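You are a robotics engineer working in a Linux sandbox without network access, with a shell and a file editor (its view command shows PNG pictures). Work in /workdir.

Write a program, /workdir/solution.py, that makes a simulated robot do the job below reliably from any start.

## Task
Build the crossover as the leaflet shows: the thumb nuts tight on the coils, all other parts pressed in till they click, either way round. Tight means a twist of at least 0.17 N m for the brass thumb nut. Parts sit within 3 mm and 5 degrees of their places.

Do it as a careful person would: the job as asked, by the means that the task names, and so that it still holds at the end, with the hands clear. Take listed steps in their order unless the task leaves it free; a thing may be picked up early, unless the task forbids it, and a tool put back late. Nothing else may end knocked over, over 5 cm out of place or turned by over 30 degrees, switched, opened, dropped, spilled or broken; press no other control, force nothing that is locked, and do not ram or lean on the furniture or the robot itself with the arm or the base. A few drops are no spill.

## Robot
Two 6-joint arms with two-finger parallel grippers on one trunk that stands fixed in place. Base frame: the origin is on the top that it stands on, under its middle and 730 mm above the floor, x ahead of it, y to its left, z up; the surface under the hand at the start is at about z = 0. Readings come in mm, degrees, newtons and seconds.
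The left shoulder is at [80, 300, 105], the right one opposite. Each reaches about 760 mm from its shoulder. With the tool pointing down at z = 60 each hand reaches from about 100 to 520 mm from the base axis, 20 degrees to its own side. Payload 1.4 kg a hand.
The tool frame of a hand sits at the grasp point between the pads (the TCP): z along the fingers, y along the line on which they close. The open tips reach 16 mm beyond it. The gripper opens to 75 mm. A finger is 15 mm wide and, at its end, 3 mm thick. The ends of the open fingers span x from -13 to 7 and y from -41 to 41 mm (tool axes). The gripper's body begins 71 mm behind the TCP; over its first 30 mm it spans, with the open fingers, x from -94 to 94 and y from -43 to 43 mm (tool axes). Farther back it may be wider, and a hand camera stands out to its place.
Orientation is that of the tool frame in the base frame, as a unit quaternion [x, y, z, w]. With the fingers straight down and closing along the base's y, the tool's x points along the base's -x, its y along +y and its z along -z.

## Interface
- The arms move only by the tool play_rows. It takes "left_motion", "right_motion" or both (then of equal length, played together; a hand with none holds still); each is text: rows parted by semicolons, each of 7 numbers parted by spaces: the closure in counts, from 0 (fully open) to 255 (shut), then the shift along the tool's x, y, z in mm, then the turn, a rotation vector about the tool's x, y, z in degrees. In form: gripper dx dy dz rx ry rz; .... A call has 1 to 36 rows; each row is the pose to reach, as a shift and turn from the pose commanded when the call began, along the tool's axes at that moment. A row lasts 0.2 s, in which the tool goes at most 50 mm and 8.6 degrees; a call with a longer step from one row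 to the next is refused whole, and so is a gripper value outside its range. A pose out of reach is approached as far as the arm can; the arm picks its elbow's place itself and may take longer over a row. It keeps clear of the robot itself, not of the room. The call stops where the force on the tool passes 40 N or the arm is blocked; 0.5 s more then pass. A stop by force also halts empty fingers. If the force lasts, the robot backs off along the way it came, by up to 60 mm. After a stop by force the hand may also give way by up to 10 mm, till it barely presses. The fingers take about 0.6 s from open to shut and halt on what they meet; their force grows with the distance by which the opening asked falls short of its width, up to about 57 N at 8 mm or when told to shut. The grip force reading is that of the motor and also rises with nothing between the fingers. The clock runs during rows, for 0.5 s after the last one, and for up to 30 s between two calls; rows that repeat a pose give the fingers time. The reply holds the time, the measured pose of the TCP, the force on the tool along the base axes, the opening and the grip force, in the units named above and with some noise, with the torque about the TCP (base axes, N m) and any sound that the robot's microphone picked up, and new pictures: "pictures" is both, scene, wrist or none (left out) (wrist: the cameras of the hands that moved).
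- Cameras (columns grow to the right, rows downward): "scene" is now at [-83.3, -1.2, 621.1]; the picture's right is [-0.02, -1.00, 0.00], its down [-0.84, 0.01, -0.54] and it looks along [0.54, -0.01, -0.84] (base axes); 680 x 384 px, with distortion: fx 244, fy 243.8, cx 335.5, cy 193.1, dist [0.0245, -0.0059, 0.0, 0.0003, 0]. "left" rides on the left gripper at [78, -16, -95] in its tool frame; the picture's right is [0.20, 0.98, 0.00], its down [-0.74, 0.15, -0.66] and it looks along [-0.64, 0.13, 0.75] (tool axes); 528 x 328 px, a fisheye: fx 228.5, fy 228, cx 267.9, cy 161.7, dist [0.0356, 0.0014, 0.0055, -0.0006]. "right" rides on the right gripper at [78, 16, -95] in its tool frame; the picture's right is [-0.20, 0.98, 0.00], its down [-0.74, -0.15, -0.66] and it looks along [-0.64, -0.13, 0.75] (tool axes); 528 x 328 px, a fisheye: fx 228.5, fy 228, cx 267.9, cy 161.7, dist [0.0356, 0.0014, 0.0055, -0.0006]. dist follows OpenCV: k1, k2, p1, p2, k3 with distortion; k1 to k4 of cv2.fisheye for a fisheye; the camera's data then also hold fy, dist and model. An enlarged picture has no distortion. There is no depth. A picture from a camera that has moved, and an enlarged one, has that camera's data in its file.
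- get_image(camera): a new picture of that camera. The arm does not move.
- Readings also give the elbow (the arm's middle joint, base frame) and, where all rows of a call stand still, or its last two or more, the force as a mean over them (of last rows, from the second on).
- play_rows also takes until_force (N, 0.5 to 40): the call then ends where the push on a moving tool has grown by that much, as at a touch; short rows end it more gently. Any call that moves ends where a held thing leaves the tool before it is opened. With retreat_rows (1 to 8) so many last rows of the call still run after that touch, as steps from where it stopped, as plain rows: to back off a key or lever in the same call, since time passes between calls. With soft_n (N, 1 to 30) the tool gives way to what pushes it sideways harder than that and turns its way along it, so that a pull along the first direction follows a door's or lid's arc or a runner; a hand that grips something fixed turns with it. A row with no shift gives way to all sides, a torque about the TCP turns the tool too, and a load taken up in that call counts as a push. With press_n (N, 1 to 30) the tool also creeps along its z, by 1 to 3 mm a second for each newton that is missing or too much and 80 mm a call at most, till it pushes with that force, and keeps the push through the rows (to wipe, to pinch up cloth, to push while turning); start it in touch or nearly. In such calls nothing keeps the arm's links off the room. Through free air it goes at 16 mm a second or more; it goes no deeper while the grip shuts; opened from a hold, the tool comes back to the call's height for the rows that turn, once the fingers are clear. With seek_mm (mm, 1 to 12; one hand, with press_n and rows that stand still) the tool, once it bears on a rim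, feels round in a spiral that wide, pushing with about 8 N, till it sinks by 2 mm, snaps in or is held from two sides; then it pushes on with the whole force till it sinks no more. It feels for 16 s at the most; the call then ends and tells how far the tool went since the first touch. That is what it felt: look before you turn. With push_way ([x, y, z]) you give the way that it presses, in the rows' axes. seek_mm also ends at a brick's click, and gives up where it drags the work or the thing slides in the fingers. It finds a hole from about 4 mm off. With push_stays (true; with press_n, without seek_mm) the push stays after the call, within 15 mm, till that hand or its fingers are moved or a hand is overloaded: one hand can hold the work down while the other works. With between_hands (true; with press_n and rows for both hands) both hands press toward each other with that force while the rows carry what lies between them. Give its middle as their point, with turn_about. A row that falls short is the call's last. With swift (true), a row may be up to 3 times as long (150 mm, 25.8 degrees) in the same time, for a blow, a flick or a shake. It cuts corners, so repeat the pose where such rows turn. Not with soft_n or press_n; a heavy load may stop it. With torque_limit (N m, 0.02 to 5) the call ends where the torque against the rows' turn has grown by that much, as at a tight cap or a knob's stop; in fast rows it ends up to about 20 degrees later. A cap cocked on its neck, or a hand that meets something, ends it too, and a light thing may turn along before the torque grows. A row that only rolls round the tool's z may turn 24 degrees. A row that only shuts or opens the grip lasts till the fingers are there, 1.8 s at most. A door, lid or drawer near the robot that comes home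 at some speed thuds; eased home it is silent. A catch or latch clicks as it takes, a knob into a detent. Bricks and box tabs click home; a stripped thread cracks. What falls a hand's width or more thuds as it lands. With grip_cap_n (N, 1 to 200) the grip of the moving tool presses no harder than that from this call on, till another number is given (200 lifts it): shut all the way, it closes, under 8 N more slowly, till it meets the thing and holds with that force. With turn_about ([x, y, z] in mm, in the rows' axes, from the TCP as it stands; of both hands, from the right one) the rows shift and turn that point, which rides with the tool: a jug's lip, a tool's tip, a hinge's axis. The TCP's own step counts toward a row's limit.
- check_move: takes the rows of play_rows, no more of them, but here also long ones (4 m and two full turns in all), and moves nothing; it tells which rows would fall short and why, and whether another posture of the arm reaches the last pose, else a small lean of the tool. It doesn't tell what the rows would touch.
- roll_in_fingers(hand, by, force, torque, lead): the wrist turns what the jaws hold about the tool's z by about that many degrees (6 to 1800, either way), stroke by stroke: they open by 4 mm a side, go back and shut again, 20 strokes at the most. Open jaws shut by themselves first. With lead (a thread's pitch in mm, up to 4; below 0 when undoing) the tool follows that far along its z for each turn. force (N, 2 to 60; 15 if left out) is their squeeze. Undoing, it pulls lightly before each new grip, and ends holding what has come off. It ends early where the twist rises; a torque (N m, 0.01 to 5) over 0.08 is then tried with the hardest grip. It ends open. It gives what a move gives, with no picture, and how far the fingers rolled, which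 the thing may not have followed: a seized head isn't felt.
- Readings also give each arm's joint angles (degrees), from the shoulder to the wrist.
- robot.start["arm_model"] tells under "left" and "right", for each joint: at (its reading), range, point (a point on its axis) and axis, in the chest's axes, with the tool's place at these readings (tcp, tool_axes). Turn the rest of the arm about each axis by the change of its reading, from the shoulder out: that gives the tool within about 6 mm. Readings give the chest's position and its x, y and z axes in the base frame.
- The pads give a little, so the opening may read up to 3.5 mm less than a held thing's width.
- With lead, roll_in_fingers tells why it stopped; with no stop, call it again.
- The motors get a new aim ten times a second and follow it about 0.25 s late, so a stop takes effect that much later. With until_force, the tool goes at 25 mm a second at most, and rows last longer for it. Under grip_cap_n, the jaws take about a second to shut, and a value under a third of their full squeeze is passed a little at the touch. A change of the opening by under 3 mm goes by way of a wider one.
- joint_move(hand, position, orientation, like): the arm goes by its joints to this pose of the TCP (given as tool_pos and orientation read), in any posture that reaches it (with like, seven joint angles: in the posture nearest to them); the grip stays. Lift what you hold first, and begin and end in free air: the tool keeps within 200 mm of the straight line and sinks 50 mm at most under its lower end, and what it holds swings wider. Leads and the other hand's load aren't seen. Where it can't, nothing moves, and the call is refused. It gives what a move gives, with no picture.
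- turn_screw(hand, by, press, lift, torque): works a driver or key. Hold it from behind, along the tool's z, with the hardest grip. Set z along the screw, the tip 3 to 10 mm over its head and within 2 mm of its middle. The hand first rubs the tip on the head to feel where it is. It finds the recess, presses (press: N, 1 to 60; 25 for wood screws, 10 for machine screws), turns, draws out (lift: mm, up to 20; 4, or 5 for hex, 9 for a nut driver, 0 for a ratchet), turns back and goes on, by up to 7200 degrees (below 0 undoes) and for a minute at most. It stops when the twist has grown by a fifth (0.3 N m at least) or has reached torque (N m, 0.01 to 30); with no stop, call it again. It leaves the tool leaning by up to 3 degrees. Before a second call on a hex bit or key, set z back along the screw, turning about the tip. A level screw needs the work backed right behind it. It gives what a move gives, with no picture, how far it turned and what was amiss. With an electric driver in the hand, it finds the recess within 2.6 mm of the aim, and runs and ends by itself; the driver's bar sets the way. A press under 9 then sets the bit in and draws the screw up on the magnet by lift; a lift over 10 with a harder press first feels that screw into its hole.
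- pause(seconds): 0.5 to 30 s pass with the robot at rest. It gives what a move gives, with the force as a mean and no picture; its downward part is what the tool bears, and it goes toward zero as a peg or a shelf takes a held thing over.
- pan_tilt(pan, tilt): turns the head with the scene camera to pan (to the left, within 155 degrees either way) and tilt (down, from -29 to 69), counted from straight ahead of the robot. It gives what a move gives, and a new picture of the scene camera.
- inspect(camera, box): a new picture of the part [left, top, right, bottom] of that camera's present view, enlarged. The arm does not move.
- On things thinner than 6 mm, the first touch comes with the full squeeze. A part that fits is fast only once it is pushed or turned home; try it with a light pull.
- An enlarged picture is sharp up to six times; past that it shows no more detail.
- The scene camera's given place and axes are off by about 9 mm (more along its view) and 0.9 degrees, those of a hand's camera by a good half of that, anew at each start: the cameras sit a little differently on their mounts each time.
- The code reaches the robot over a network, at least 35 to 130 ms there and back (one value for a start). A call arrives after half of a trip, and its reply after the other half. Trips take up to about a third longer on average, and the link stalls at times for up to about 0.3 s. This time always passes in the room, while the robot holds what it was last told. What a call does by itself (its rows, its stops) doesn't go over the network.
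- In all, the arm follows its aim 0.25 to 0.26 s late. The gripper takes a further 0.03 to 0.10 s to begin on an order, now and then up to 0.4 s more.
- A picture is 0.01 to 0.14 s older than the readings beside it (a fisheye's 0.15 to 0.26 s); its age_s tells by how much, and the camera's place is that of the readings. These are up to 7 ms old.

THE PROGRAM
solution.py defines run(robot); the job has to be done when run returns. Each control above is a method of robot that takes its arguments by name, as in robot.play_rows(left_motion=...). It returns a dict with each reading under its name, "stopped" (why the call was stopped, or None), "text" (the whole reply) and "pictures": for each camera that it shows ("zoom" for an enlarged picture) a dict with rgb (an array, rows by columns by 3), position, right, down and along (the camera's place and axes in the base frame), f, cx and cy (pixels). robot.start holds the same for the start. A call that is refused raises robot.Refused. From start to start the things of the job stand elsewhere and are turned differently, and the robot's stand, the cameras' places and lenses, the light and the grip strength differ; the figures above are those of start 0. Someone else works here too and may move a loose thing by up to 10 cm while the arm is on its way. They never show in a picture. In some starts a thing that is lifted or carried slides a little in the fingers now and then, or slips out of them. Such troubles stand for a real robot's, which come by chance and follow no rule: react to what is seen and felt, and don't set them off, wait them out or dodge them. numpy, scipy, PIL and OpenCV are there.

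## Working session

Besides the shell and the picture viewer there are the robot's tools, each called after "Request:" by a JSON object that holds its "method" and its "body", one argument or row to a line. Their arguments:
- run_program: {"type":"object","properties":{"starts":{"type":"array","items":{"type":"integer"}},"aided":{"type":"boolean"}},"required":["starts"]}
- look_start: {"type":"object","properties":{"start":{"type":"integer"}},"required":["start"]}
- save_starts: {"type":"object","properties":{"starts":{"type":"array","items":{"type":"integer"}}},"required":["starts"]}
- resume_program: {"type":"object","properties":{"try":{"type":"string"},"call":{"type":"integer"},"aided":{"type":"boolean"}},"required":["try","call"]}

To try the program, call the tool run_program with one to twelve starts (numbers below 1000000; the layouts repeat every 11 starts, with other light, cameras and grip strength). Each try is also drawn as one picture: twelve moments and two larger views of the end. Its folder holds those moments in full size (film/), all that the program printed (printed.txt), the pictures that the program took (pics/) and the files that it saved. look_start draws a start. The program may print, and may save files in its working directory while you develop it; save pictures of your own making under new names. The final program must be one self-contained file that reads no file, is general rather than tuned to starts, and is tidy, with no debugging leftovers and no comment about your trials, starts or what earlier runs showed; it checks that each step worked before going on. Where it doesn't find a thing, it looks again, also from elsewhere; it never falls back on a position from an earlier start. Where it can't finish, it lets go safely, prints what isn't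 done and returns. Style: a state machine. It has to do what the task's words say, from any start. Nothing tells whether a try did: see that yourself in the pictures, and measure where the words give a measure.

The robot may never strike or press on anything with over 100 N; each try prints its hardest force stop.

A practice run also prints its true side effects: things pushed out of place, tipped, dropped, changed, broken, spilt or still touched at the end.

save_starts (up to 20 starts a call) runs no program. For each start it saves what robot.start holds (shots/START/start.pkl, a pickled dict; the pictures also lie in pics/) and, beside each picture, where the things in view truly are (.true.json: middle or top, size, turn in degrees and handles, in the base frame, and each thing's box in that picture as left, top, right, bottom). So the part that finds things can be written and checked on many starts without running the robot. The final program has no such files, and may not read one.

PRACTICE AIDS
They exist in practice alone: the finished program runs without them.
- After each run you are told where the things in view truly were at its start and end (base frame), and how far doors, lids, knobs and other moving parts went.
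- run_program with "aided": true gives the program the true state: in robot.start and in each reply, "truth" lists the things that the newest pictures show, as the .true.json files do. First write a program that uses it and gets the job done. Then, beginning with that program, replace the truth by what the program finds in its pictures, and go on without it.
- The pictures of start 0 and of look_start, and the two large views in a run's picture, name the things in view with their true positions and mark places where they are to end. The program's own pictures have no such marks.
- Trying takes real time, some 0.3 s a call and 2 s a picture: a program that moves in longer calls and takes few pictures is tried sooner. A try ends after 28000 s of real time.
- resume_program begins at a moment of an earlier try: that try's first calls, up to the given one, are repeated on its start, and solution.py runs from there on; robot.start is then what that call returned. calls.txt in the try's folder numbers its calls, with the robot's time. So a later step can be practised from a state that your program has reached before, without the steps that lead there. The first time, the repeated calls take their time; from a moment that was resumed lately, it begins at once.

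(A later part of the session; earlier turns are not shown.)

Request:
{"method": "run_program", "body": {
  "starts": [11,12,13,14,15,16,17,18,19,20,21],
  "aided": true
}}

```text
start 11: the program ran to its end; ended at 7 s after 12 calls; force stops 0; side effects: none; picture: runs/020_start11/film.png
truly, at the start (base frame, mm): large copper coil middle [439.0, 339.0, 26.0], turned 177.0 degrees; medium copper coil middle [209.0, 220.0, 24.0], turned -47.0 degrees; small copper coil middle [195.0, 306.0, 22.0], turned -26.0 degrees; brass thumb nut middle [339.0, 392.0, 21.0], turned -101.0 degrees; brass thumb nut middle [177.0, 25.0, 10.0], turned -119.0 degrees; brass thumb nut middle [484.0, 120.0, 21.0], turned -150.0 degrees; ceramic resistor middle [330.0, -224.0, 20.0], turned -116.0 degrees; ceramic resistor middle [256.0, -291.0, 20.0], turned -137.0 degrees; green terminal block middle [227.0, 68.0, 21.0], turned -5.0 degrees; green terminal block middle [396.0, -250.0, 21.0], turned 93.0 degrees; orange blade fuse middle [195.0, -229.0, 22.0], turned -110.0 degrees; yellow can capacitor middle [478.0, -97.0, 34.0], turned 41.0 degrees; blue can capacitor middle [558.0, -261.0, 20.0], turned 65.0 degrees; red can capacitor middle [493.0, -226.0, 29.0], turned 13.0 degrees; black can capacitor middle [323.0, -125.0, 26.0], turned 7.0 degrees; circuit board middle [357.0, 65.0, 38.0], turned -90.0 degrees
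truly, at the end (base frame, mm): large copper coil middle [439.0, 339.0, 26.0], turned 177.0 degrees; medium copper coil middle [209.0, 220.0, 24.0], turned -47.0 degrees; small copper coil middle [195.0, 306.0, 22.0], turned -26.0 degrees; brass thumb nut middle [339.0, 392.0, 21.0], turned -101.0 degrees; brass thumb nut middle [177.0, 25.0, 10.0], turned -119.0 degrees; brass thumb nut middle [484.0, 120.0, 21.0], turned -150.0 degrees; ceramic resistor middle [330.0, -224.0, 20.0], turned -116.0 degrees; ceramic resistor middle [256.0, -291.0, 20.0], turned -137.0 degrees; green terminal block middle [227.0, 68.0, 21.0], turned -5.0 degrees; green terminal block middle [396.0, -250.0, 21.0], turned 93.0 degrees; orange blade fuse middle [195.0, -229.0, 22.0], turned -110.0 degrees; yellow can capacitor middle [478.0, -97.0, 34.0], turned 41.0 degrees; blue can capacitor middle [558.0, -261.0, 20.0], turned 65.0 degrees; red can capacitor middle [493.0, -226.0, 29.0], turned 13.0 degrees; black can capacitor middle [323.0, -125.0, 26.0], turned 7.0 degrees; circuit board middle [357.0, 65.0, 38.0], turned -90.0 degrees
truly, parts that move: flight case left latch turns from 0 (shut) to 70 (open) degrees: 0 at the start, 0 to 0 on the way, 0 at the end

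start 12: the program ran to its end; ended at 7 s after 12 calls; force stops 0; side effects: none; picture: runs/020_start12/film.png
truly, at the start (base frame, mm): large copper coil middle [482.0, 215.0, 26.0], turned 90.0 degrees; medium copper coil middle [542.0, 319.0, 19.0], turned -158.0 degrees; small copper coil middle [171.0, 127.0, 16.0], turned 177.0 degrees; brass thumb nut middle [194.0, 251.0, 21.0], turned 165.0 degrees; brass thumb nut middle [238.0, 171.0, 21.0], turned 163.0 degrees; ceramic resistor middle [220.0, 11.0, 20.0], turned -52.0 degrees; ceramic resistor middle [465.0, -16.0, 20.0], turned -165.0 degrees; green terminal block middle [168.0, -95.0, 10.0], turned 158.0 degrees; green terminal block middle [248.0, -271.0, 21.0], turned -175.0 degrees; orange blade fuse middle [518.0, -264.0, 22.0], turned 127.0 degrees; yellow can capacitor middle [339.0, -275.0, 34.0], turned 177.0 degrees; blue can capacitor middle [510.0, -326.0, 20.0], turned -175.0 degrees; red can capacitor middle [411.0, -192.0, 29.0], turned -112.0 degrees; black can capacitor middle [424.0, -265.0, 26.0], turned -38.0 degrees; circuit board middle [357.0, 65.0, 38.0], turned -90.0 degrees; crossover kit board middle [357.0, 65.0, 10.0], turned -90.0 degrees
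truly, at the end (base frame, mm): large copper coil middle [482.0, 215.0, 26.0], turned 90.0 degrees; medium copper coil middle [542.0, 319.0, 19.0], turned -158.0 degrees; small copper coil middle [171.0, 127.0, 16.0], turned 177.0 degrees; brass thumb nut middle [194.0, 251.0, 21.0], turned 165.0 degrees; brass thumb nut middle [238.0, 171.0, 21.0], turned 163.0 degrees; brass thumb nut middle [533.0, 432.0, 11.0], turned 111.0 degrees; ceramic resistor middle [220.0, 11.0, 20.0], turned -52.0 degrees; ceramic resistor middle [465.0, -16.0, 20.0], turned -165.0 degrees; green terminal block middle [168.0, -95.0, 10.0], turned 158.0 degrees; green terminal block middle [248.0, -271.0, 21.0], turned -175.0 degrees; orange blade fuse middle [518.0, -264.0, 22.0], turned 127.0 degrees; yellow can capacitor middle [339.0, -275.0, 34.0], turned 177.0 degrees; blue can capacitor middle [510.0, -326.0, 20.0], turned -175.0 degrees; red can capacitor middle [411.0, -192.0, 29.0], turned -112.0 degrees; black can capacitor middle [424.0, -265.0, 26.0], turned -38.0 degrees; cable reeler crank middle [306.0, 680.0, 312.0], turned to 0.0 degrees (shut 0.0, open 360.0)
truly, parts that move: flight case left latch turns from 0 (shut) to 70 (open) degrees: 0 at the start, 0 to 0 on the way, 0 at the end; cable reeler crank turns from 0 (shut) to 360 (open) degrees: 0 at the start, 0 to 0 on the way, 0 at the end

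start 13: the program ran to its end; ended at 7 s after 12 calls; force stops 0; side effects: none; picture: runs/020_start13/film.png
truly, at the start (base frame, mm): large copper coil middle [550.0, 341.0, 21.0], turned -116.0 degrees; medium copper coil middle [177.0, 306.0, 20.0], turned -87.0 degrees; small copper coil middle [251.0, 285.0, 22.0], turned 77.0 degrees; brass thumb nut middle [418.0, 255.0, 21.0], turned -33.0 degrees; brass thumb nut middle [414.0, 306.0, 21.0], turned 92.0 degrees; brass thumb nut middle [240.0, 425.0, 21.0], turned -162.0 degrees; ceramic resistor middle [316.0, -269.0, 20.0], turned 33.0 degrees; ceramic resistor middle [158.0, -103.0, 9.0], turned -93.0 degrees; green terminal block middle [162.0, 73.0, 10.0], turned 9.0 degrees; green terminal block middle [232.0, -82.0, 21.0], turned 165.0 degrees; orange blade fuse middle [471.0, 11.0, 22.0], turned 154.0 degrees; yellow can capacitor middle [486.0, -115.0, 34.0], turned 131.0 degrees; blue can capacitor middle [331.0, -203.0, 31.0], turned 18.0 degrees; red can capacitor middle [433.0, -126.0, 29.0], turned 77.0 degrees; black can capacitor middle [289.0, -341.0, 15.0], turned 101.0 degrees; circuit board middle [357.0, 65.0, 38.0], turned -90.0 degrees
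truly, at the end (base frame, mm): large copper coil middle [550.0, 341.0, 21.0], turned -116.0 degrees; medium copper coil middle [177.0, 306.0, 20.0], turned -87.0 degrees; small copper coil middle [251.0, 285.0, 22.0], turned 77.0 degrees; brass thumb nut middle [418.0, 255.0, 21.0], turned -33.0 degrees; brass thumb nut middle [414.0, 306.0, 21.0], turned 92.0 degrees; brass thumb nut middle [240.0, 425.0, 21.0], turned -162.0 degrees; ceramic resistor middle [316.0, -269.0, 20.0], turned 33.0 degrees; ceramic resistor middle [158.0, -103.0, 9.0], turned -93.0 degrees; green terminal block middle [162.0, 73.0, 10.0], turned 9.0 degrees; green terminal block middle [232.0, -82.0, 21.0], turned 165.0 degrees; orange blade fuse middle [471.0, 11.0, 22.0], turned 154.0 degrees; yellow can capacitor middle [486.0, -115.0, 34.0], turned 131.0 degrees; blue can capacitor middle [331.0, -203.0, 31.0], turned 18.0 degrees; red can capacitor middle [433.0, -126.0, 29.0], turned 77.0 degrees; black can capacitor middle [289.0, -341.0, 15.0], turned 101.0 degrees; cable reeler crank middle [306.0, 680.0, 312.0], turned to 0.0 degrees (shut 0.0, open 360.0)
truly, parts that move: flight case left latch turns from 0 (shut) to 70 (open) degrees: 0 at the start, 0 to 0 on the way, 0 at the end; cable reeler crank turns from 0 (shut) to 360 (open) degrees: 0 at the start, 0 to 0 on the way, 0 at the end

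start 14: the program ran to its end; ended at 8 s after 12 calls; force stops 0; side effects: none; picture: runs/020_start14/film.png
truly, at the start (base frame, mm): large copper coil middle [503.0, 400.0, 26.0], turned 0.0 degrees; medium copper coil middle [208.0, 365.0, 24.0], turned -57.0 degrees; small copper coil middle [454.0, 326.0, 22.0], turned -177.0 degrees; brass thumb nut middle [472.0, 41.0, 21.0], turned -143.0 degrees; brass thumb nut middle [503.0, 270.0, 21.0], turned 113.0 degrees; brass thumb nut middle [471.0, 163.0, 21.0], turned -111.0 degrees; ceramic resistor middle [373.0, -201.0, 20.0], turned -118.0 degrees; ceramic resistor middle [254.0, -299.0, 20.0], turned 12.0 degrees; green terminal block middle [208.0, -11.0, 21.0], turned -85.0 degrees; green terminal block middle [220.0, -128.0, 21.0], turned -171.0 degrees; orange blade fuse middle [406.0, -151.0, 22.0], turned -3.0 degrees; yellow can capacitor middle [234.0, 51.0, 34.0], turned 1.0 degrees; blue can capacitor middle [501.0, -108.0, 31.0], turned -15.0 degrees; red can capacitor middle [553.0, -221.0, 18.0], turned 149.0 degrees; black can capacitor middle [510.0, -235.0, 26.0], turned 86.0 degrees; circuit board middle [357.0, 65.0, 38.0], turned -90.0 degrees
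truly, at the end (base frame, mm): large copper coil middle [503.0, 400.0, 26.0], turned 0.0 degrees; medium copper coil middle [208.0, 365.0, 24.0], turned -57.0 degrees; small copper coil middle [454.0, 326.0, 22.0], turned -177.0 degrees; brass thumb nut middle [472.0, 41.0, 21.0], turned -143.0 degrees; brass thumb nut middle [503.0, 270.0, 21.0], turned 113.0 degrees; brass thumb nut middle [471.0, 163.0, 21.0], turned -111.0 degrees; ceramic resistor middle [373.0, -201.0, 20.0], turned -118.0 degrees; ceramic resistor middle [254.0, -299.0, 20.0], turned 12.0 degrees; green terminal block middle [208.0, -11.0, 21.0], turned -85.0 degrees; green terminal block middle [220.0, -128.0, 21.0], turned -171.0 degrees; orange blade fuse middle [406.0, -151.0, 22.0], turned -3.0 degrees; yellow can capacitor middle [234.0, 51.0, 34.0], turned 1.0 degrees; blue can capacitor middle [501.0, -108.0, 31.0], turned -15.0 degrees; red can capacitor middle [553.0, -221.0, 18.0], turned 149.0 degrees; black can capacitor middle [510.0, -235.0, 26.0], turned 86.0 degrees; cable reeler crank middle [306.0, 680.0, 312.0], turned to 0.0 degrees (shut 0.0, open 360.0)
truly, parts that move: flight case left latch turns from 0 (shut) to 70 (open) degrees: 0 at the start, 0 to 0 on the way, 0 at the end; cable reeler crank turns from 0 (shut) to 360 (open) degrees: 0 at the start, 0 to 0 on the way, 0 at the end

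start 15: the program ran to its end; ended at 7 s after 12 calls; force stops 0; side effects: none; picture: runs/020_start15/film.png
truly, at the start (base frame, mm): large copper coil middle [309.0, 326.0, 26.0], turned 67.0 degrees; medium copper coil middle [532.0, 392.0, 21.0], turned -99.0 degrees; small copper coil middle [208.0, 314.0, 22.0], turned -154.0 degrees; brass thumb nut middle [487.0, 22.0, 21.0], turned 139.0 degrees; brass thumb nut middle [467.0, 318.0, 21.0], turned -134.0 degrees; brass thumb nut middle [325.0, 430.0, 21.0], turned 63.0 degrees; ceramic resistor middle [496.0, -270.0, 20.0], turned -138.0 degrees; ceramic resistor middle [249.0, 19.0, 20.0], turned 12.0 degrees; green terminal block middle [287.0, -277.0, 21.0], turned 124.0 degrees; green terminal block middle [169.0, -11.0, 10.0], turned -135.0 degrees; orange blade fuse middle [480.0, -37.0, 22.0], turned -140.0 degrees; yellow can capacitor middle [552.0, -277.0, 23.0], turned 121.0 degrees; blue can capacitor middle [375.0, -210.0, 31.0], turned -81.0 degrees; red can capacitor middle [171.0, -245.0, 18.0], turned 62.0 degrees; black can capacitor middle [496.0, -84.0, 26.0], turned 164.0 degrees; circuit board middle [357.0, 65.0, 38.0], turned -90.0 degrees
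truly, at the end (base frame, mm): large copper coil middle [309.0, 326.0, 26.0], turned 67.0 degrees; medium copper coil middle [532.0, 392.0, 21.0], turned -99.0 degrees; small copper coil middle [208.0, 314.0, 22.0], turned -154.0 degrees; brass thumb nut middle [487.0, 22.0, 21.0], turned 139.0 degrees; brass thumb nut middle [467.0, 318.0, 21.0], turned -134.0 degrees; brass thumb nut middle [325.0, 430.0, 21.0], turned 63.0 degrees; ceramic resistor middle [496.0, -270.0, 20.0], turned -138.0 degrees; ceramic resistor middle [249.0, 19.0, 20.0], turned 12.0 degrees; green terminal block middle [287.0, -277.0, 21.0], turned 124.0 degrees; green terminal block middle [169.0, -11.0, 10.0], turned -135.0 degrees; orange blade fuse middle [480.0, -37.0, 22.0], turned -140.0 degrees; yellow can capacitor middle [552.0, -277.0, 23.0], turned 121.0 degrees; blue can capacitor middle [375.0, -210.0, 31.0], turned -81.0 degrees; red can capacitor middle [171.0, -245.0, 18.0], turned 62.0 degrees; black can capacitor middle [496.0, -84.0, 26.0], turned 164.0 degrees; circuit board middle [357.0, 65.0, 38.0], turned -90.0 degrees
truly, parts that move: flight case left latch turns from 0 (shut) to 70 (open) degrees: 0 at the start, 0 to 0 on the way, 0 at the end; cable reeler crank turns from 0 (shut) to 360 (open) degrees: 0 at the start, 0 to 0 on the way, 0 at the end

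start 16: the program ran to its end; ended at 7 s after 12 calls; force stops 0; side effects: none; picture: runs/020_start16/film.png
truly, at the start (base frame, mm): large copper coil middle [330.0, 287.0, 26.0], turned 97.0 degrees; medium copper coil middle [210.0, 68.0, 24.0], turned -145.0 degrees; small copper coil middle [460.0, 372.0, 22.0], turned 145.0 degrees; brass thumb nut middle [167.0, 218.0, 10.0], turned 86.0 degrees; brass thumb nut middle [233.0, 169.0, 21.0], turned -144.0 degrees; brass thumb nut middle [198.0, 347.0, 21.0], turned 29.0 degrees; ceramic resistor middle [509.0, -81.0, 20.0], turned -179.0 degrees; ceramic resistor middle [393.0, -151.0, 20.0], turned 14.0 degrees; green terminal block middle [174.0, 139.0, 16.0], turned -71.0 degrees; green terminal block middle [260.0, -297.0, 21.0], turned 36.0 degrees; orange blade fuse middle [447.0, -233.0, 22.0], turned 162.0 degrees; yellow can capacitor middle [327.0, -193.0, 34.0], turned -134.0 degrees; blue can capacitor middle [490.0, -226.0, 31.0], turned -95.0 degrees; red can capacitor middle [465.0, 23.0, 29.0], turned 110.0 degrees; black can capacitor middle [178.0, -119.0, 15.0], turned -108.0 degrees; circuit board middle [357.0, 65.0, 38.0], turned -90.0 degrees
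truly, at the end (base frame, mm): large copper coil middle [330.0, 287.0, 26.0], turned 97.0 degrees; medium copper coil middle [210.0, 68.0, 24.0], turned -145.0 degrees; small copper coil middle [460.0, 372.0, 22.0], turned 145.0 degrees; brass thumb nut middle [167.0, 218.0, 10.0], turned 86.0 degrees; brass thumb nut middle [233.0, 169.0, 21.0], turned -144.0 degrees; brass thumb nut middle [198.0, 347.0, 21.0], turned 29.0 degrees; ceramic resistor middle [509.0, -81.0, 20.0], turned -179.0 degrees; ceramic resistor middle [393.0, -151.0, 20.0], turned 14.0 degrees; green terminal block middle [174.0, 139.0, 16.0], turned -71.0 degrees; green terminal block middle [260.0, -297.0, 21.0], turned 36.0 degrees; orange blade fuse middle [447.0, -233.0, 22.0], turned 162.0 degrees; yellow can capacitor middle [327.0, -193.0, 34.0], turned -134.0 degrees; blue can capacitor middle [490.0, -226.0, 31.0], turned -95.0 degrees; red can capacitor middle [465.0, 23.0, 29.0], turned 110.0 degrees; black can capacitor middle [178.0, -119.0, 15.0], turned -108.0 degrees; cable reeler crank middle [306.0, 680.0, 312.0], turned to 0.0 degrees (shut 0.0, open 360.0)
truly, parts that move: flight case left latch turns from 0 (shut) to 70 (open) degrees: 0 at the start, 0 to 0 on the way, 0 at the end; cable reeler crank turns from 0 (shut) to 360 (open) degrees: 0 at the start, 0 to 0 on the way, 0 at the end

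start 17: the program ran to its end; ended at 7 s after 12 calls; force stops 0; side effects: none; picture: runs/020_start17/film.png
truly, at the start (base frame, mm): large copper coil middle [194.0, 241.0, 26.0], turned 16.0 degrees; medium copper coil middle [451.0, 395.0, 24.0], turned 25.0 degrees; small copper coil middle [486.0, 198.0, 22.0], turned 158.0 degrees; brass thumb nut middle [313.0, 384.0, 21.0], turned 18.0 degrees; brass thumb nut middle [242.0, 75.0, 21.0], turned 66.0 degrees; brass thumb nut middle [155.0, 87.0, 10.0], turned 27.0 degrees; ceramic resistor middle [547.0, -172.0, 9.0], turned 20.0 degrees; ceramic resistor middle [180.0, -15.0, 16.0], turned -101.0 degrees; green terminal block middle [296.0, -333.0, 8.0], turned 45.0 degrees; green terminal block middle [140.0, -219.0, 10.0], turned 134.0 degrees; orange blade fuse middle [197.0, -239.0, 22.0], turned -78.0 degrees; yellow can capacitor middle [443.0, -254.0, 34.0], turned -164.0 degrees; blue can capacitor middle [569.0, -263.0, 20.0], turned 127.0 degrees; red can capacitor middle [359.0, -187.0, 29.0], turned -54.0 degrees; black can capacitor middle [268.0, -247.0, 26.0], turned 43.0 degrees; circuit board middle [357.0, 65.0, 38.0], turned -90.0 degrees
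truly, at the end (base frame, mm): large copper coil middle [194.0, 241.0, 26.0], turned 16.0 degrees; medium copper coil middle [451.0, 395.0, 24.0], turned 25.0 degrees; small copper coil middle [486.0, 198.0, 22.0], turned 158.0 degrees; brass thumb nut middle [313.0, 384.0, 21.0], turned 18.0 degrees; brass thumb nut middle [242.0, 75.0, 21.0], turned 66.0 degrees; brass thumb nut middle [155.0, 87.0, 10.0], turned 27.0 degrees; ceramic resistor middle [547.0, -172.0, 9.0], turned 20.0 degrees; ceramic resistor middle [180.0, -15.0, 16.0], turned -101.0 degrees; green terminal block middle [296.0, -333.0, 8.0], turned 45.0 degrees; green terminal block middle [140.0, -219.0, 10.0], turned 134.0 degrees; orange blade fuse middle [197.0, -239.0, 22.0], turned -78.0 degrees; yellow can capacitor middle [443.0, -254.0, 34.0], turned -164.0 degrees; blue can capacitor middle [569.0, -263.0, 20.0], turned 127.0 degrees; red can capacitor middle [359.0, -187.0, 29.0], turned -54.0 degrees; black can capacitor middle [268.0, -247.0, 26.0], turned 43.0 degrees; cable reeler crank middle [306.0, 680.0, 312.0], turned to 0.0 degrees (shut 0.0, open 360.0)
truly, parts that move: flight case left latch turns from 0 (shut) to 70 (open) degrees: 0 at the start, 0 to 0 on the way, 0 at the end; cable reeler crank turns from 0 (shut) to 360 (open) degrees: 0 at the start, 0 to 0 on the way, 0 at the end

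start 18: the program ran to its end; ended at 8 s after 12 calls; force stops 0; side effects: none; picture: runs/020_start18/film.png
truly, at the start (base frame, mm): large copper coil middle [379.0, 412.0, 26.0], turned -30.0 degrees; medium copper coil middle [483.0, 133.0, 24.0], turned 78.0 degrees; small copper coil middle [492.0, 259.0, 22.0], turned -133.0 degrees; brass thumb nut middle [215.0, 146.0, 21.0], turned -9.0 degrees; brass thumb nut middle [567.0, 323.0, 10.0], turned 83.0 degrees; brass thumb nut middle [221.0, 336.0, 21.0], turned -22.0 degrees; ceramic resistor middle [481.0, -233.0, 20.0], turned 59.0 degrees; ceramic resistor middle [481.0, -172.0, 20.0], turned 31.0 degrees; green terminal block middle [163.0, 120.0, 10.0], turned 176.0 degrees; green terminal block middle [230.0, -7.0, 21.0], turned 86.0 degrees; orange blade fuse middle [174.0, -194.0, 5.0], turned 143.0 degrees; yellow can capacitor middle [477.0, -65.0, 34.0], turned -53.0 degrees; blue can capacitor middle [393.0, -263.0, 31.0], turned -122.0 degrees; red can capacitor middle [550.0, -270.0, 18.0], turned -174.0 degrees; black can capacitor middle [158.0, -73.0, 15.0], turned 113.0 degrees; circuit board middle [357.0, 65.0, 38.0], turned -90.0 degrees
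truly, at the end (base frame, mm): large copper coil middle [379.0, 412.0, 26.0], turned -30.0 degrees; medium copper coil middle [483.0, 133.0, 24.0], turned 78.0 degrees; small copper coil middle [492.0, 259.0, 22.0], turned -133.0 degrees; brass thumb nut middle [215.0, 146.0, 21.0], turned -9.0 degrees; brass thumb nut middle [567.0, 323.0, 10.0], turned 83.0 degrees; brass thumb nut middle [221.0, 336.0, 21.0], turned -22.0 degrees; ceramic resistor middle [481.0, -233.0, 20.0], turned 59.0 degrees; ceramic resistor middle [481.0, -172.0, 20.0], turned 31.0 degrees; green terminal block middle [163.0, 120.0, 10.0], turned 176.0 degrees; green terminal block middle [230.0, -7.0, 21.0], turned 86.0 degrees; orange blade fuse middle [174.0, -194.0, 5.0], turned 143.0 degrees; yellow can capacitor middle [477.0, -65.0, 34.0], turned -53.0 degrees; blue can capacitor middle [393.0, -263.0, 31.0], turned -122.0 degrees; red can capacitor middle [550.0, -270.0, 18.0], turned -174.0 degrees; black can capacitor middle [158.0, -73.0, 15.0], turned 113.0 degrees; circuit board middle [357.0, 65.0, 38.0], turned -90.0 degrees
truly, parts that move: flight case left latch turns from 0 (shut) to 70 (open) degrees: 0 at the start, 0 to 0 on the way, 0 at the end; cable reeler crank turns from 0 (shut) to 360 (open) degrees: 0 at the start, 0 to 0 on the way, 0 at the end

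start 19: the program ran to its end; ended at 7 s after 12 calls; force stops 0; side effects: none; picture: runs/020_start19/film.png
truly, at the start (base frame, mm): large copper coil middle [536.0, 355.0, 23.0], turned -148.0 degrees; medium copper coil middle [356.0, 359.0, 24.0], turned 104.0 degrees; small copper coil middle [280.0, 423.0, 22.0], turned -140.0 degrees; brass thumb nut middle [165.0, 143.0, 10.0], turned -48.0 degrees; brass thumb nut middle [181.0, 39.0, 11.0], turned 94.0 degrees; brass thumb nut middle [437.0, 423.0, 21.0], turned 170.0 degrees; ceramic resistor middle [231.0, -215.0, 20.0], turned 50.0 degrees; ceramic resistor middle [568.0, -192.0, 9.0], turned -174.0 degrees; green terminal block middle [248.0, 179.0, 21.0], turned 171.0 degrees; green terminal block middle [247.0, 5.0, 21.0], turned -4.0 degrees; orange blade fuse middle [549.0, -265.0, 5.0], turned -132.0 degrees; yellow can capacitor middle [426.0, -327.0, 23.0], turned -50.0 degrees; blue can capacitor middle [245.0, -281.0, 31.0], turned -178.0 degrees; red can capacitor middle [475.0, -116.0, 29.0], turned 0.0 degrees; black can capacitor middle [341.0, -323.0, 15.0], turned -31.0 degrees; circuit board middle [357.0, 65.0, 38.0], turned -90.0 degrees
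truly, at the end (base frame, mm): large copper coil middle [536.0, 355.0, 23.0], turned -148.0 degrees; medium copper coil middle [356.0, 359.0, 24.0], turned 104.0 degrees; small copper coil middle [280.0, 423.0, 22.0], turned -140.0 degrees; brass thumb nut middle [165.0, 143.0, 10.0], turned -48.0 degrees; brass thumb nut middle [181.0, 39.0, 11.0], turned 94.0 degrees; brass thumb nut middle [437.0, 423.0, 21.0], turned 170.0 degrees; ceramic resistor middle [231.0, -215.0, 20.0], turned 50.0 degrees; ceramic resistor middle [568.0, -192.0, 9.0], turned -174.0 degrees; green terminal block middle [248.0, 179.0, 21.0], turned 171.0 degrees; green terminal block middle [247.0, 5.0, 21.0], turned -4.0 degrees; orange blade fuse middle [549.0, -265.0, 5.0], turned -132.0 degrees; yellow can capacitor middle [426.0, -327.0, 23.0], turned -50.0 degrees; blue can capacitor middle [245.0, -281.0, 31.0], turned -178.0 degrees; red can capacitor middle [475.0, -116.0, 29.0], turned 0.0 degrees; black can capacitor middle [341.0, -323.0, 15.0], turned -31.0 degrees; circuit board middle [357.0, 65.0, 38.0], turned -90.0 degrees
truly, parts that move: flight case left latch turns from 0 (shut) to 70 (open) degrees: 0 at the start, 0 to 0 on the way, 0 at the end; cable reeler crank turns from 0 (shut) to 360 (open) degrees: 0 at the start, 0 to 0 on the way, 0 at the end

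start 20: the program ran to its end; ended at 8 s after 12 calls; force stops 0; side effects: none; picture: runs/020_start20/film.png
truly, at the start (base frame, mm): large copper coil middle [234.0, 324.0, 26.0], turned 175.0 degrees; medium copper coil middle [492.0, 287.0, 24.0], turned -170.0 degrees; small copper coil middle [218.0, 253.0, 22.0], turned -27.0 degrees; brass thumb nut middle [153.0, 148.0, 10.0], turned 145.0 degrees; brass thumb nut middle [389.0, 342.0, 21.0], turned -8.0 degrees; brass thumb nut middle [333.0, 368.0, 21.0], turned -116.0 degrees; ceramic resistor middle [491.0, 97.0, 20.0], turned -10.0 degrees; ceramic resistor middle [235.0, -26.0, 20.0], turned -164.0 degrees; green terminal block middle [518.0, -257.0, 21.0], turned 98.0 degrees; green terminal block middle [246.0, -260.0, 21.0], turned -15.0 degrees; orange blade fuse middle [481.0, -86.0, 22.0], turned -92.0 degrees; yellow can capacitor middle [480.0, -325.0, 23.0], turned 159.0 degrees; blue can capacitor middle [423.0, -177.0, 31.0], turned 40.0 degrees; red can capacitor middle [164.0, 25.0, 12.0], turned 1.0 degrees; black can capacitor middle [153.0, -260.0, 15.0], turned -137.0 degrees; circuit board middle [357.0, 65.0, 38.0], turned -90.0 degrees
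truly, at the end (base frame, mm): large copper coil middle [234.0, 324.0, 26.0], turned 175.0 degrees; medium copper coil middle [492.0, 287.0, 24.0], turned -170.0 degrees; small copper coil middle [218.0, 253.0, 22.0], turned -27.0 degrees; brass thumb nut middle [153.0, 148.0, 10.0], turned 145.0 degrees; brass thumb nut middle [389.0, 342.0, 21.0], turned -8.0 degrees; brass thumb nut middle [333.0, 368.0, 21.0], turned -116.0 degrees; ceramic resistor middle [491.0, 97.0, 20.0], turned -10.0 degrees; ceramic resistor middle [235.0, -26.0, 20.0], turned -164.0 degrees; green terminal block middle [518.0, -257.0, 21.0], turned 98.0 degrees; green terminal block middle [246.0, -260.0, 21.0], turned -15.0 degrees; orange blade fuse middle [481.0, -86.0, 22.0], turned -92.0 degrees; yellow can capacitor middle [480.0, -325.0, 23.0], turned 159.0 degrees; blue can capacitor middle [423.0, -177.0, 31.0], turned 40.0 degrees; red can capacitor middle [164.0, 25.0, 12.0], turned 1.0 degrees; black can capacitor middle [153.0, -260.0, 15.0], turned -137.0 degrees; cable reeler crank middle [306.0, 680.0, 312.0], turned to 0.0 degrees (shut 0.0, open 360.0)
truly, parts that move: flight case left latch turns from 0 (shut) to 70 (open) degrees: 0 at the start, 0 to 0 on the way, 0 at the end; cable reeler crank turns from 0 (shut) to 360 (open) degrees: 0 at the start, 0 to 0 on the way, 0 at the end

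start 21: the program ran to its end; ended at 7 s after 12 calls; force stops 0; side effects: none; picture: runs/020_start21/film.png
truly, at the start (base frame, mm): large copper coil middle [214.0, 365.0, 26.0], turned 75.0 degrees; medium copper coil middle [489.0, 343.0, 24.0], turned -114.0 degrees; small copper coil middle [500.0, 116.0, 22.0], turned 76.0 degrees; brass thumb nut middle [202.0, 120.0, 21.0], turned 22.0 degrees; brass thumb nut middle [221.0, 254.0, 21.0], turned -144.0 degrees; brass thumb nut middle [306.0, 299.0, 21.0], turned 117.0 degrees; ceramic resistor middle [144.0, -237.0, 9.0], turned -179.0 degrees; ceramic resistor middle [187.0, -53.0, 18.0], turned -90.0 degrees; green terminal block middle [161.0, 48.0, 10.0], turned -16.0 degrees; green terminal block middle [218.0, -334.0, 8.0], turned -162.0 degrees; orange blade fuse middle [153.0, -105.0, 11.0], turned -17.0 degrees; yellow can capacitor middle [325.0, -126.0, 34.0], turned 152.0 degrees; blue can capacitor middle [542.0, -215.0, 15.0], turned 89.0 degrees; red can capacitor middle [289.0, -336.0, 18.0], turned -157.0 degrees; black can capacitor middle [454.0, -299.0, 26.0], turned -35.0 degrees; circuit board middle [357.0, 65.0, 38.0], turned -90.0 degrees
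truly, at the end (base frame, mm): large copper coil middle [214.0, 365.0, 26.0], turned 75.0 degrees; medium copper coil middle [489.0, 343.0, 24.0], turned -114.0 degrees; small copper coil middle [500.0, 116.0, 22.0], turned 76.0 degrees; brass thumb nut middle [202.0, 120.0, 21.0], turned 22.0 degrees; brass thumb nut middle [221.0, 254.0, 21.0], turned -144.0 degrees; brass thumb nut middle [306.0, 299.0, 21.0], turned 117.0 degrees; ceramic resistor middle [144.0, -237.0, 9.0], turned -179.0 degrees; ceramic resistor middle [187.0, -53.0, 18.0], turned -90.0 degrees; green terminal block middle [161.0, 48.0, 10.0], turned -16.0 degrees; green terminal block middle [218.0, -334.0, 8.0], turned -162.0 degrees; orange blade fuse middle [153.0, -105.0, 11.0], turned -17.0 degrees; yellow can capacitor middle [325.0, -126.0, 34.0], turned 152.0 degrees; blue can capacitor middle [542.0, -215.0, 15.0], turned 89.0 degrees; red can capacitor middle [289.0, -336.0, 18.0], turned -157.0 degrees; black can capacitor middle [454.0, -299.0, 26.0], turned -35.0 degrees; cable reeler crank middle [306.0, 680.0, 312.0], turned to 0.0 degrees (shut 0.0, open 360.0)
truly, parts that move: flight case left latch turns from 0 (shut) to 70 (open) degrees: 0 at the start, 0 to 0 on the way, 0 at the end; cable reeler crank turns from 0 (shut) to 360 (open) degrees: 0 at the start, 0 to 0 on the way, 0 at the end
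```

```bash
cd /workdir; cat runs/020_start1[1-3]/log.txt; for r in runs/020*; do echo $r $(stat -c '%w' $r/log.txt | cut -c12-19) $(stat -c '%y' $r/log.pkl | cut -c12-19); done
```

```text
[102.47 157.15] [522.22 329.63] 284.9
159 90 2.639923378295177
[133.3  161.27] [498.05 310.83] 247.8
138 78 2.643104569639866
[146.73 163.34] [488.17 303.88] 232.0
131 74 2.6064320932159726
runs/020_start11 19:29:55 19:30:25
runs/020_start12 19:30:37 19:31:02
runs/020_start13 19:30:37 19:31:02
runs/020_start14 19:29:09 19:29:48
runs/020_start15 19:29:08 19:29:43
runs/020_start16 19:29:58 19:30:29
runs/020_start17 19:29:09 19:29:44
runs/020_start18 19:29:09 19:29:48
runs/020_start19 19:29:59 19:30:28
runs/020_start20 19:29:58 19:30:30
runs/020_start21 19:30:37 19:31:02
```

```bash
cd /workdir && ls -la && ls src runs | head -100 && wc -l src/*.py *.py
```

```text
total 76
drwxr-xr-x  9 agent agent 4096 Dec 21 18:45 .
drwxr-xr-x 22 root  root  4096 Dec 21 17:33 ..
drwxr-xr-x  2 agent agent 4096 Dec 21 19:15 __pycache__
-rw-r--r--  1 agent agent 1586 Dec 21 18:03 boardmodel.py
-rw-r--r--  1 agent agent 1159 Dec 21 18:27 exp.py
-rw-r--r--  1 agent agent  496 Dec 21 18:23 fingermodel.py
-rw-r--r--  1 agent agent 2974 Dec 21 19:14 lib.py
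-rw-r--r--  1 agent agent  509 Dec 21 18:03 lib2.py
-rw-r--r--  1 agent agent  641 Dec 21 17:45 mont.py
drwxr-xr-x  2 agent agent 4096 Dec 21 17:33 pics
drwxr-xr-x 47 agent agent 4096 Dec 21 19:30 runs
-rw-r--r--  1 agent agent 2970 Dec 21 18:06 shape.py
drwxr-xr-x 13 agent agent 4096 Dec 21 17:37 shots
-rw-r--r--  1 agent agent  993 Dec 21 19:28 solution.py
drwxr-xr-x  2 agent agent 4096 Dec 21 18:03 src
drwxr-xr-x  3 agent agent 4096 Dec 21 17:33 start0
-rw-r--r--  1 agent agent 2027 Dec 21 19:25 t.py
-rw-r--r--  1 agent agent 1636 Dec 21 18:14 t2.py
drwxr-xr-x  2 agent agent 4096 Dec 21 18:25 v
runs:
002_start0
003_start0
004_start0
005_start3
005_start9
006_start0
006_start10
006_start6
006_start7
007_start0
007_start6
007_start7
008_start0
009_start3
010_start1
010_start3
010_start9
011_start0
012_start0
013_start0
014_start0
015_start0
016_start0
017_start0
018_start0
018_start11
018_start22
018_start33
018_start6
019_start0
019_start11
019_start22
019_start33
019_start6
020_start11
020_start12
020_start13
020_start14
020_start15
020_start16
020_start17
020_start18
020_start19
020_start20
020_start21

src:
a_geometry.py
b_solids.py
c_things.py
d_vision.py
  162 src/a_geometry.py
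  120 src/b_solids.py
   69 src/c_things.py
  165 src/d_vision.py
   18 boardmodel.py
   21 exp.py
    8 fingermodel.py
   47 lib.py
    9 lib2.py
   11 mont.py
   41 shape.py
   18 solution.py
   29 t.py
   26 t2.py
  744 total
```

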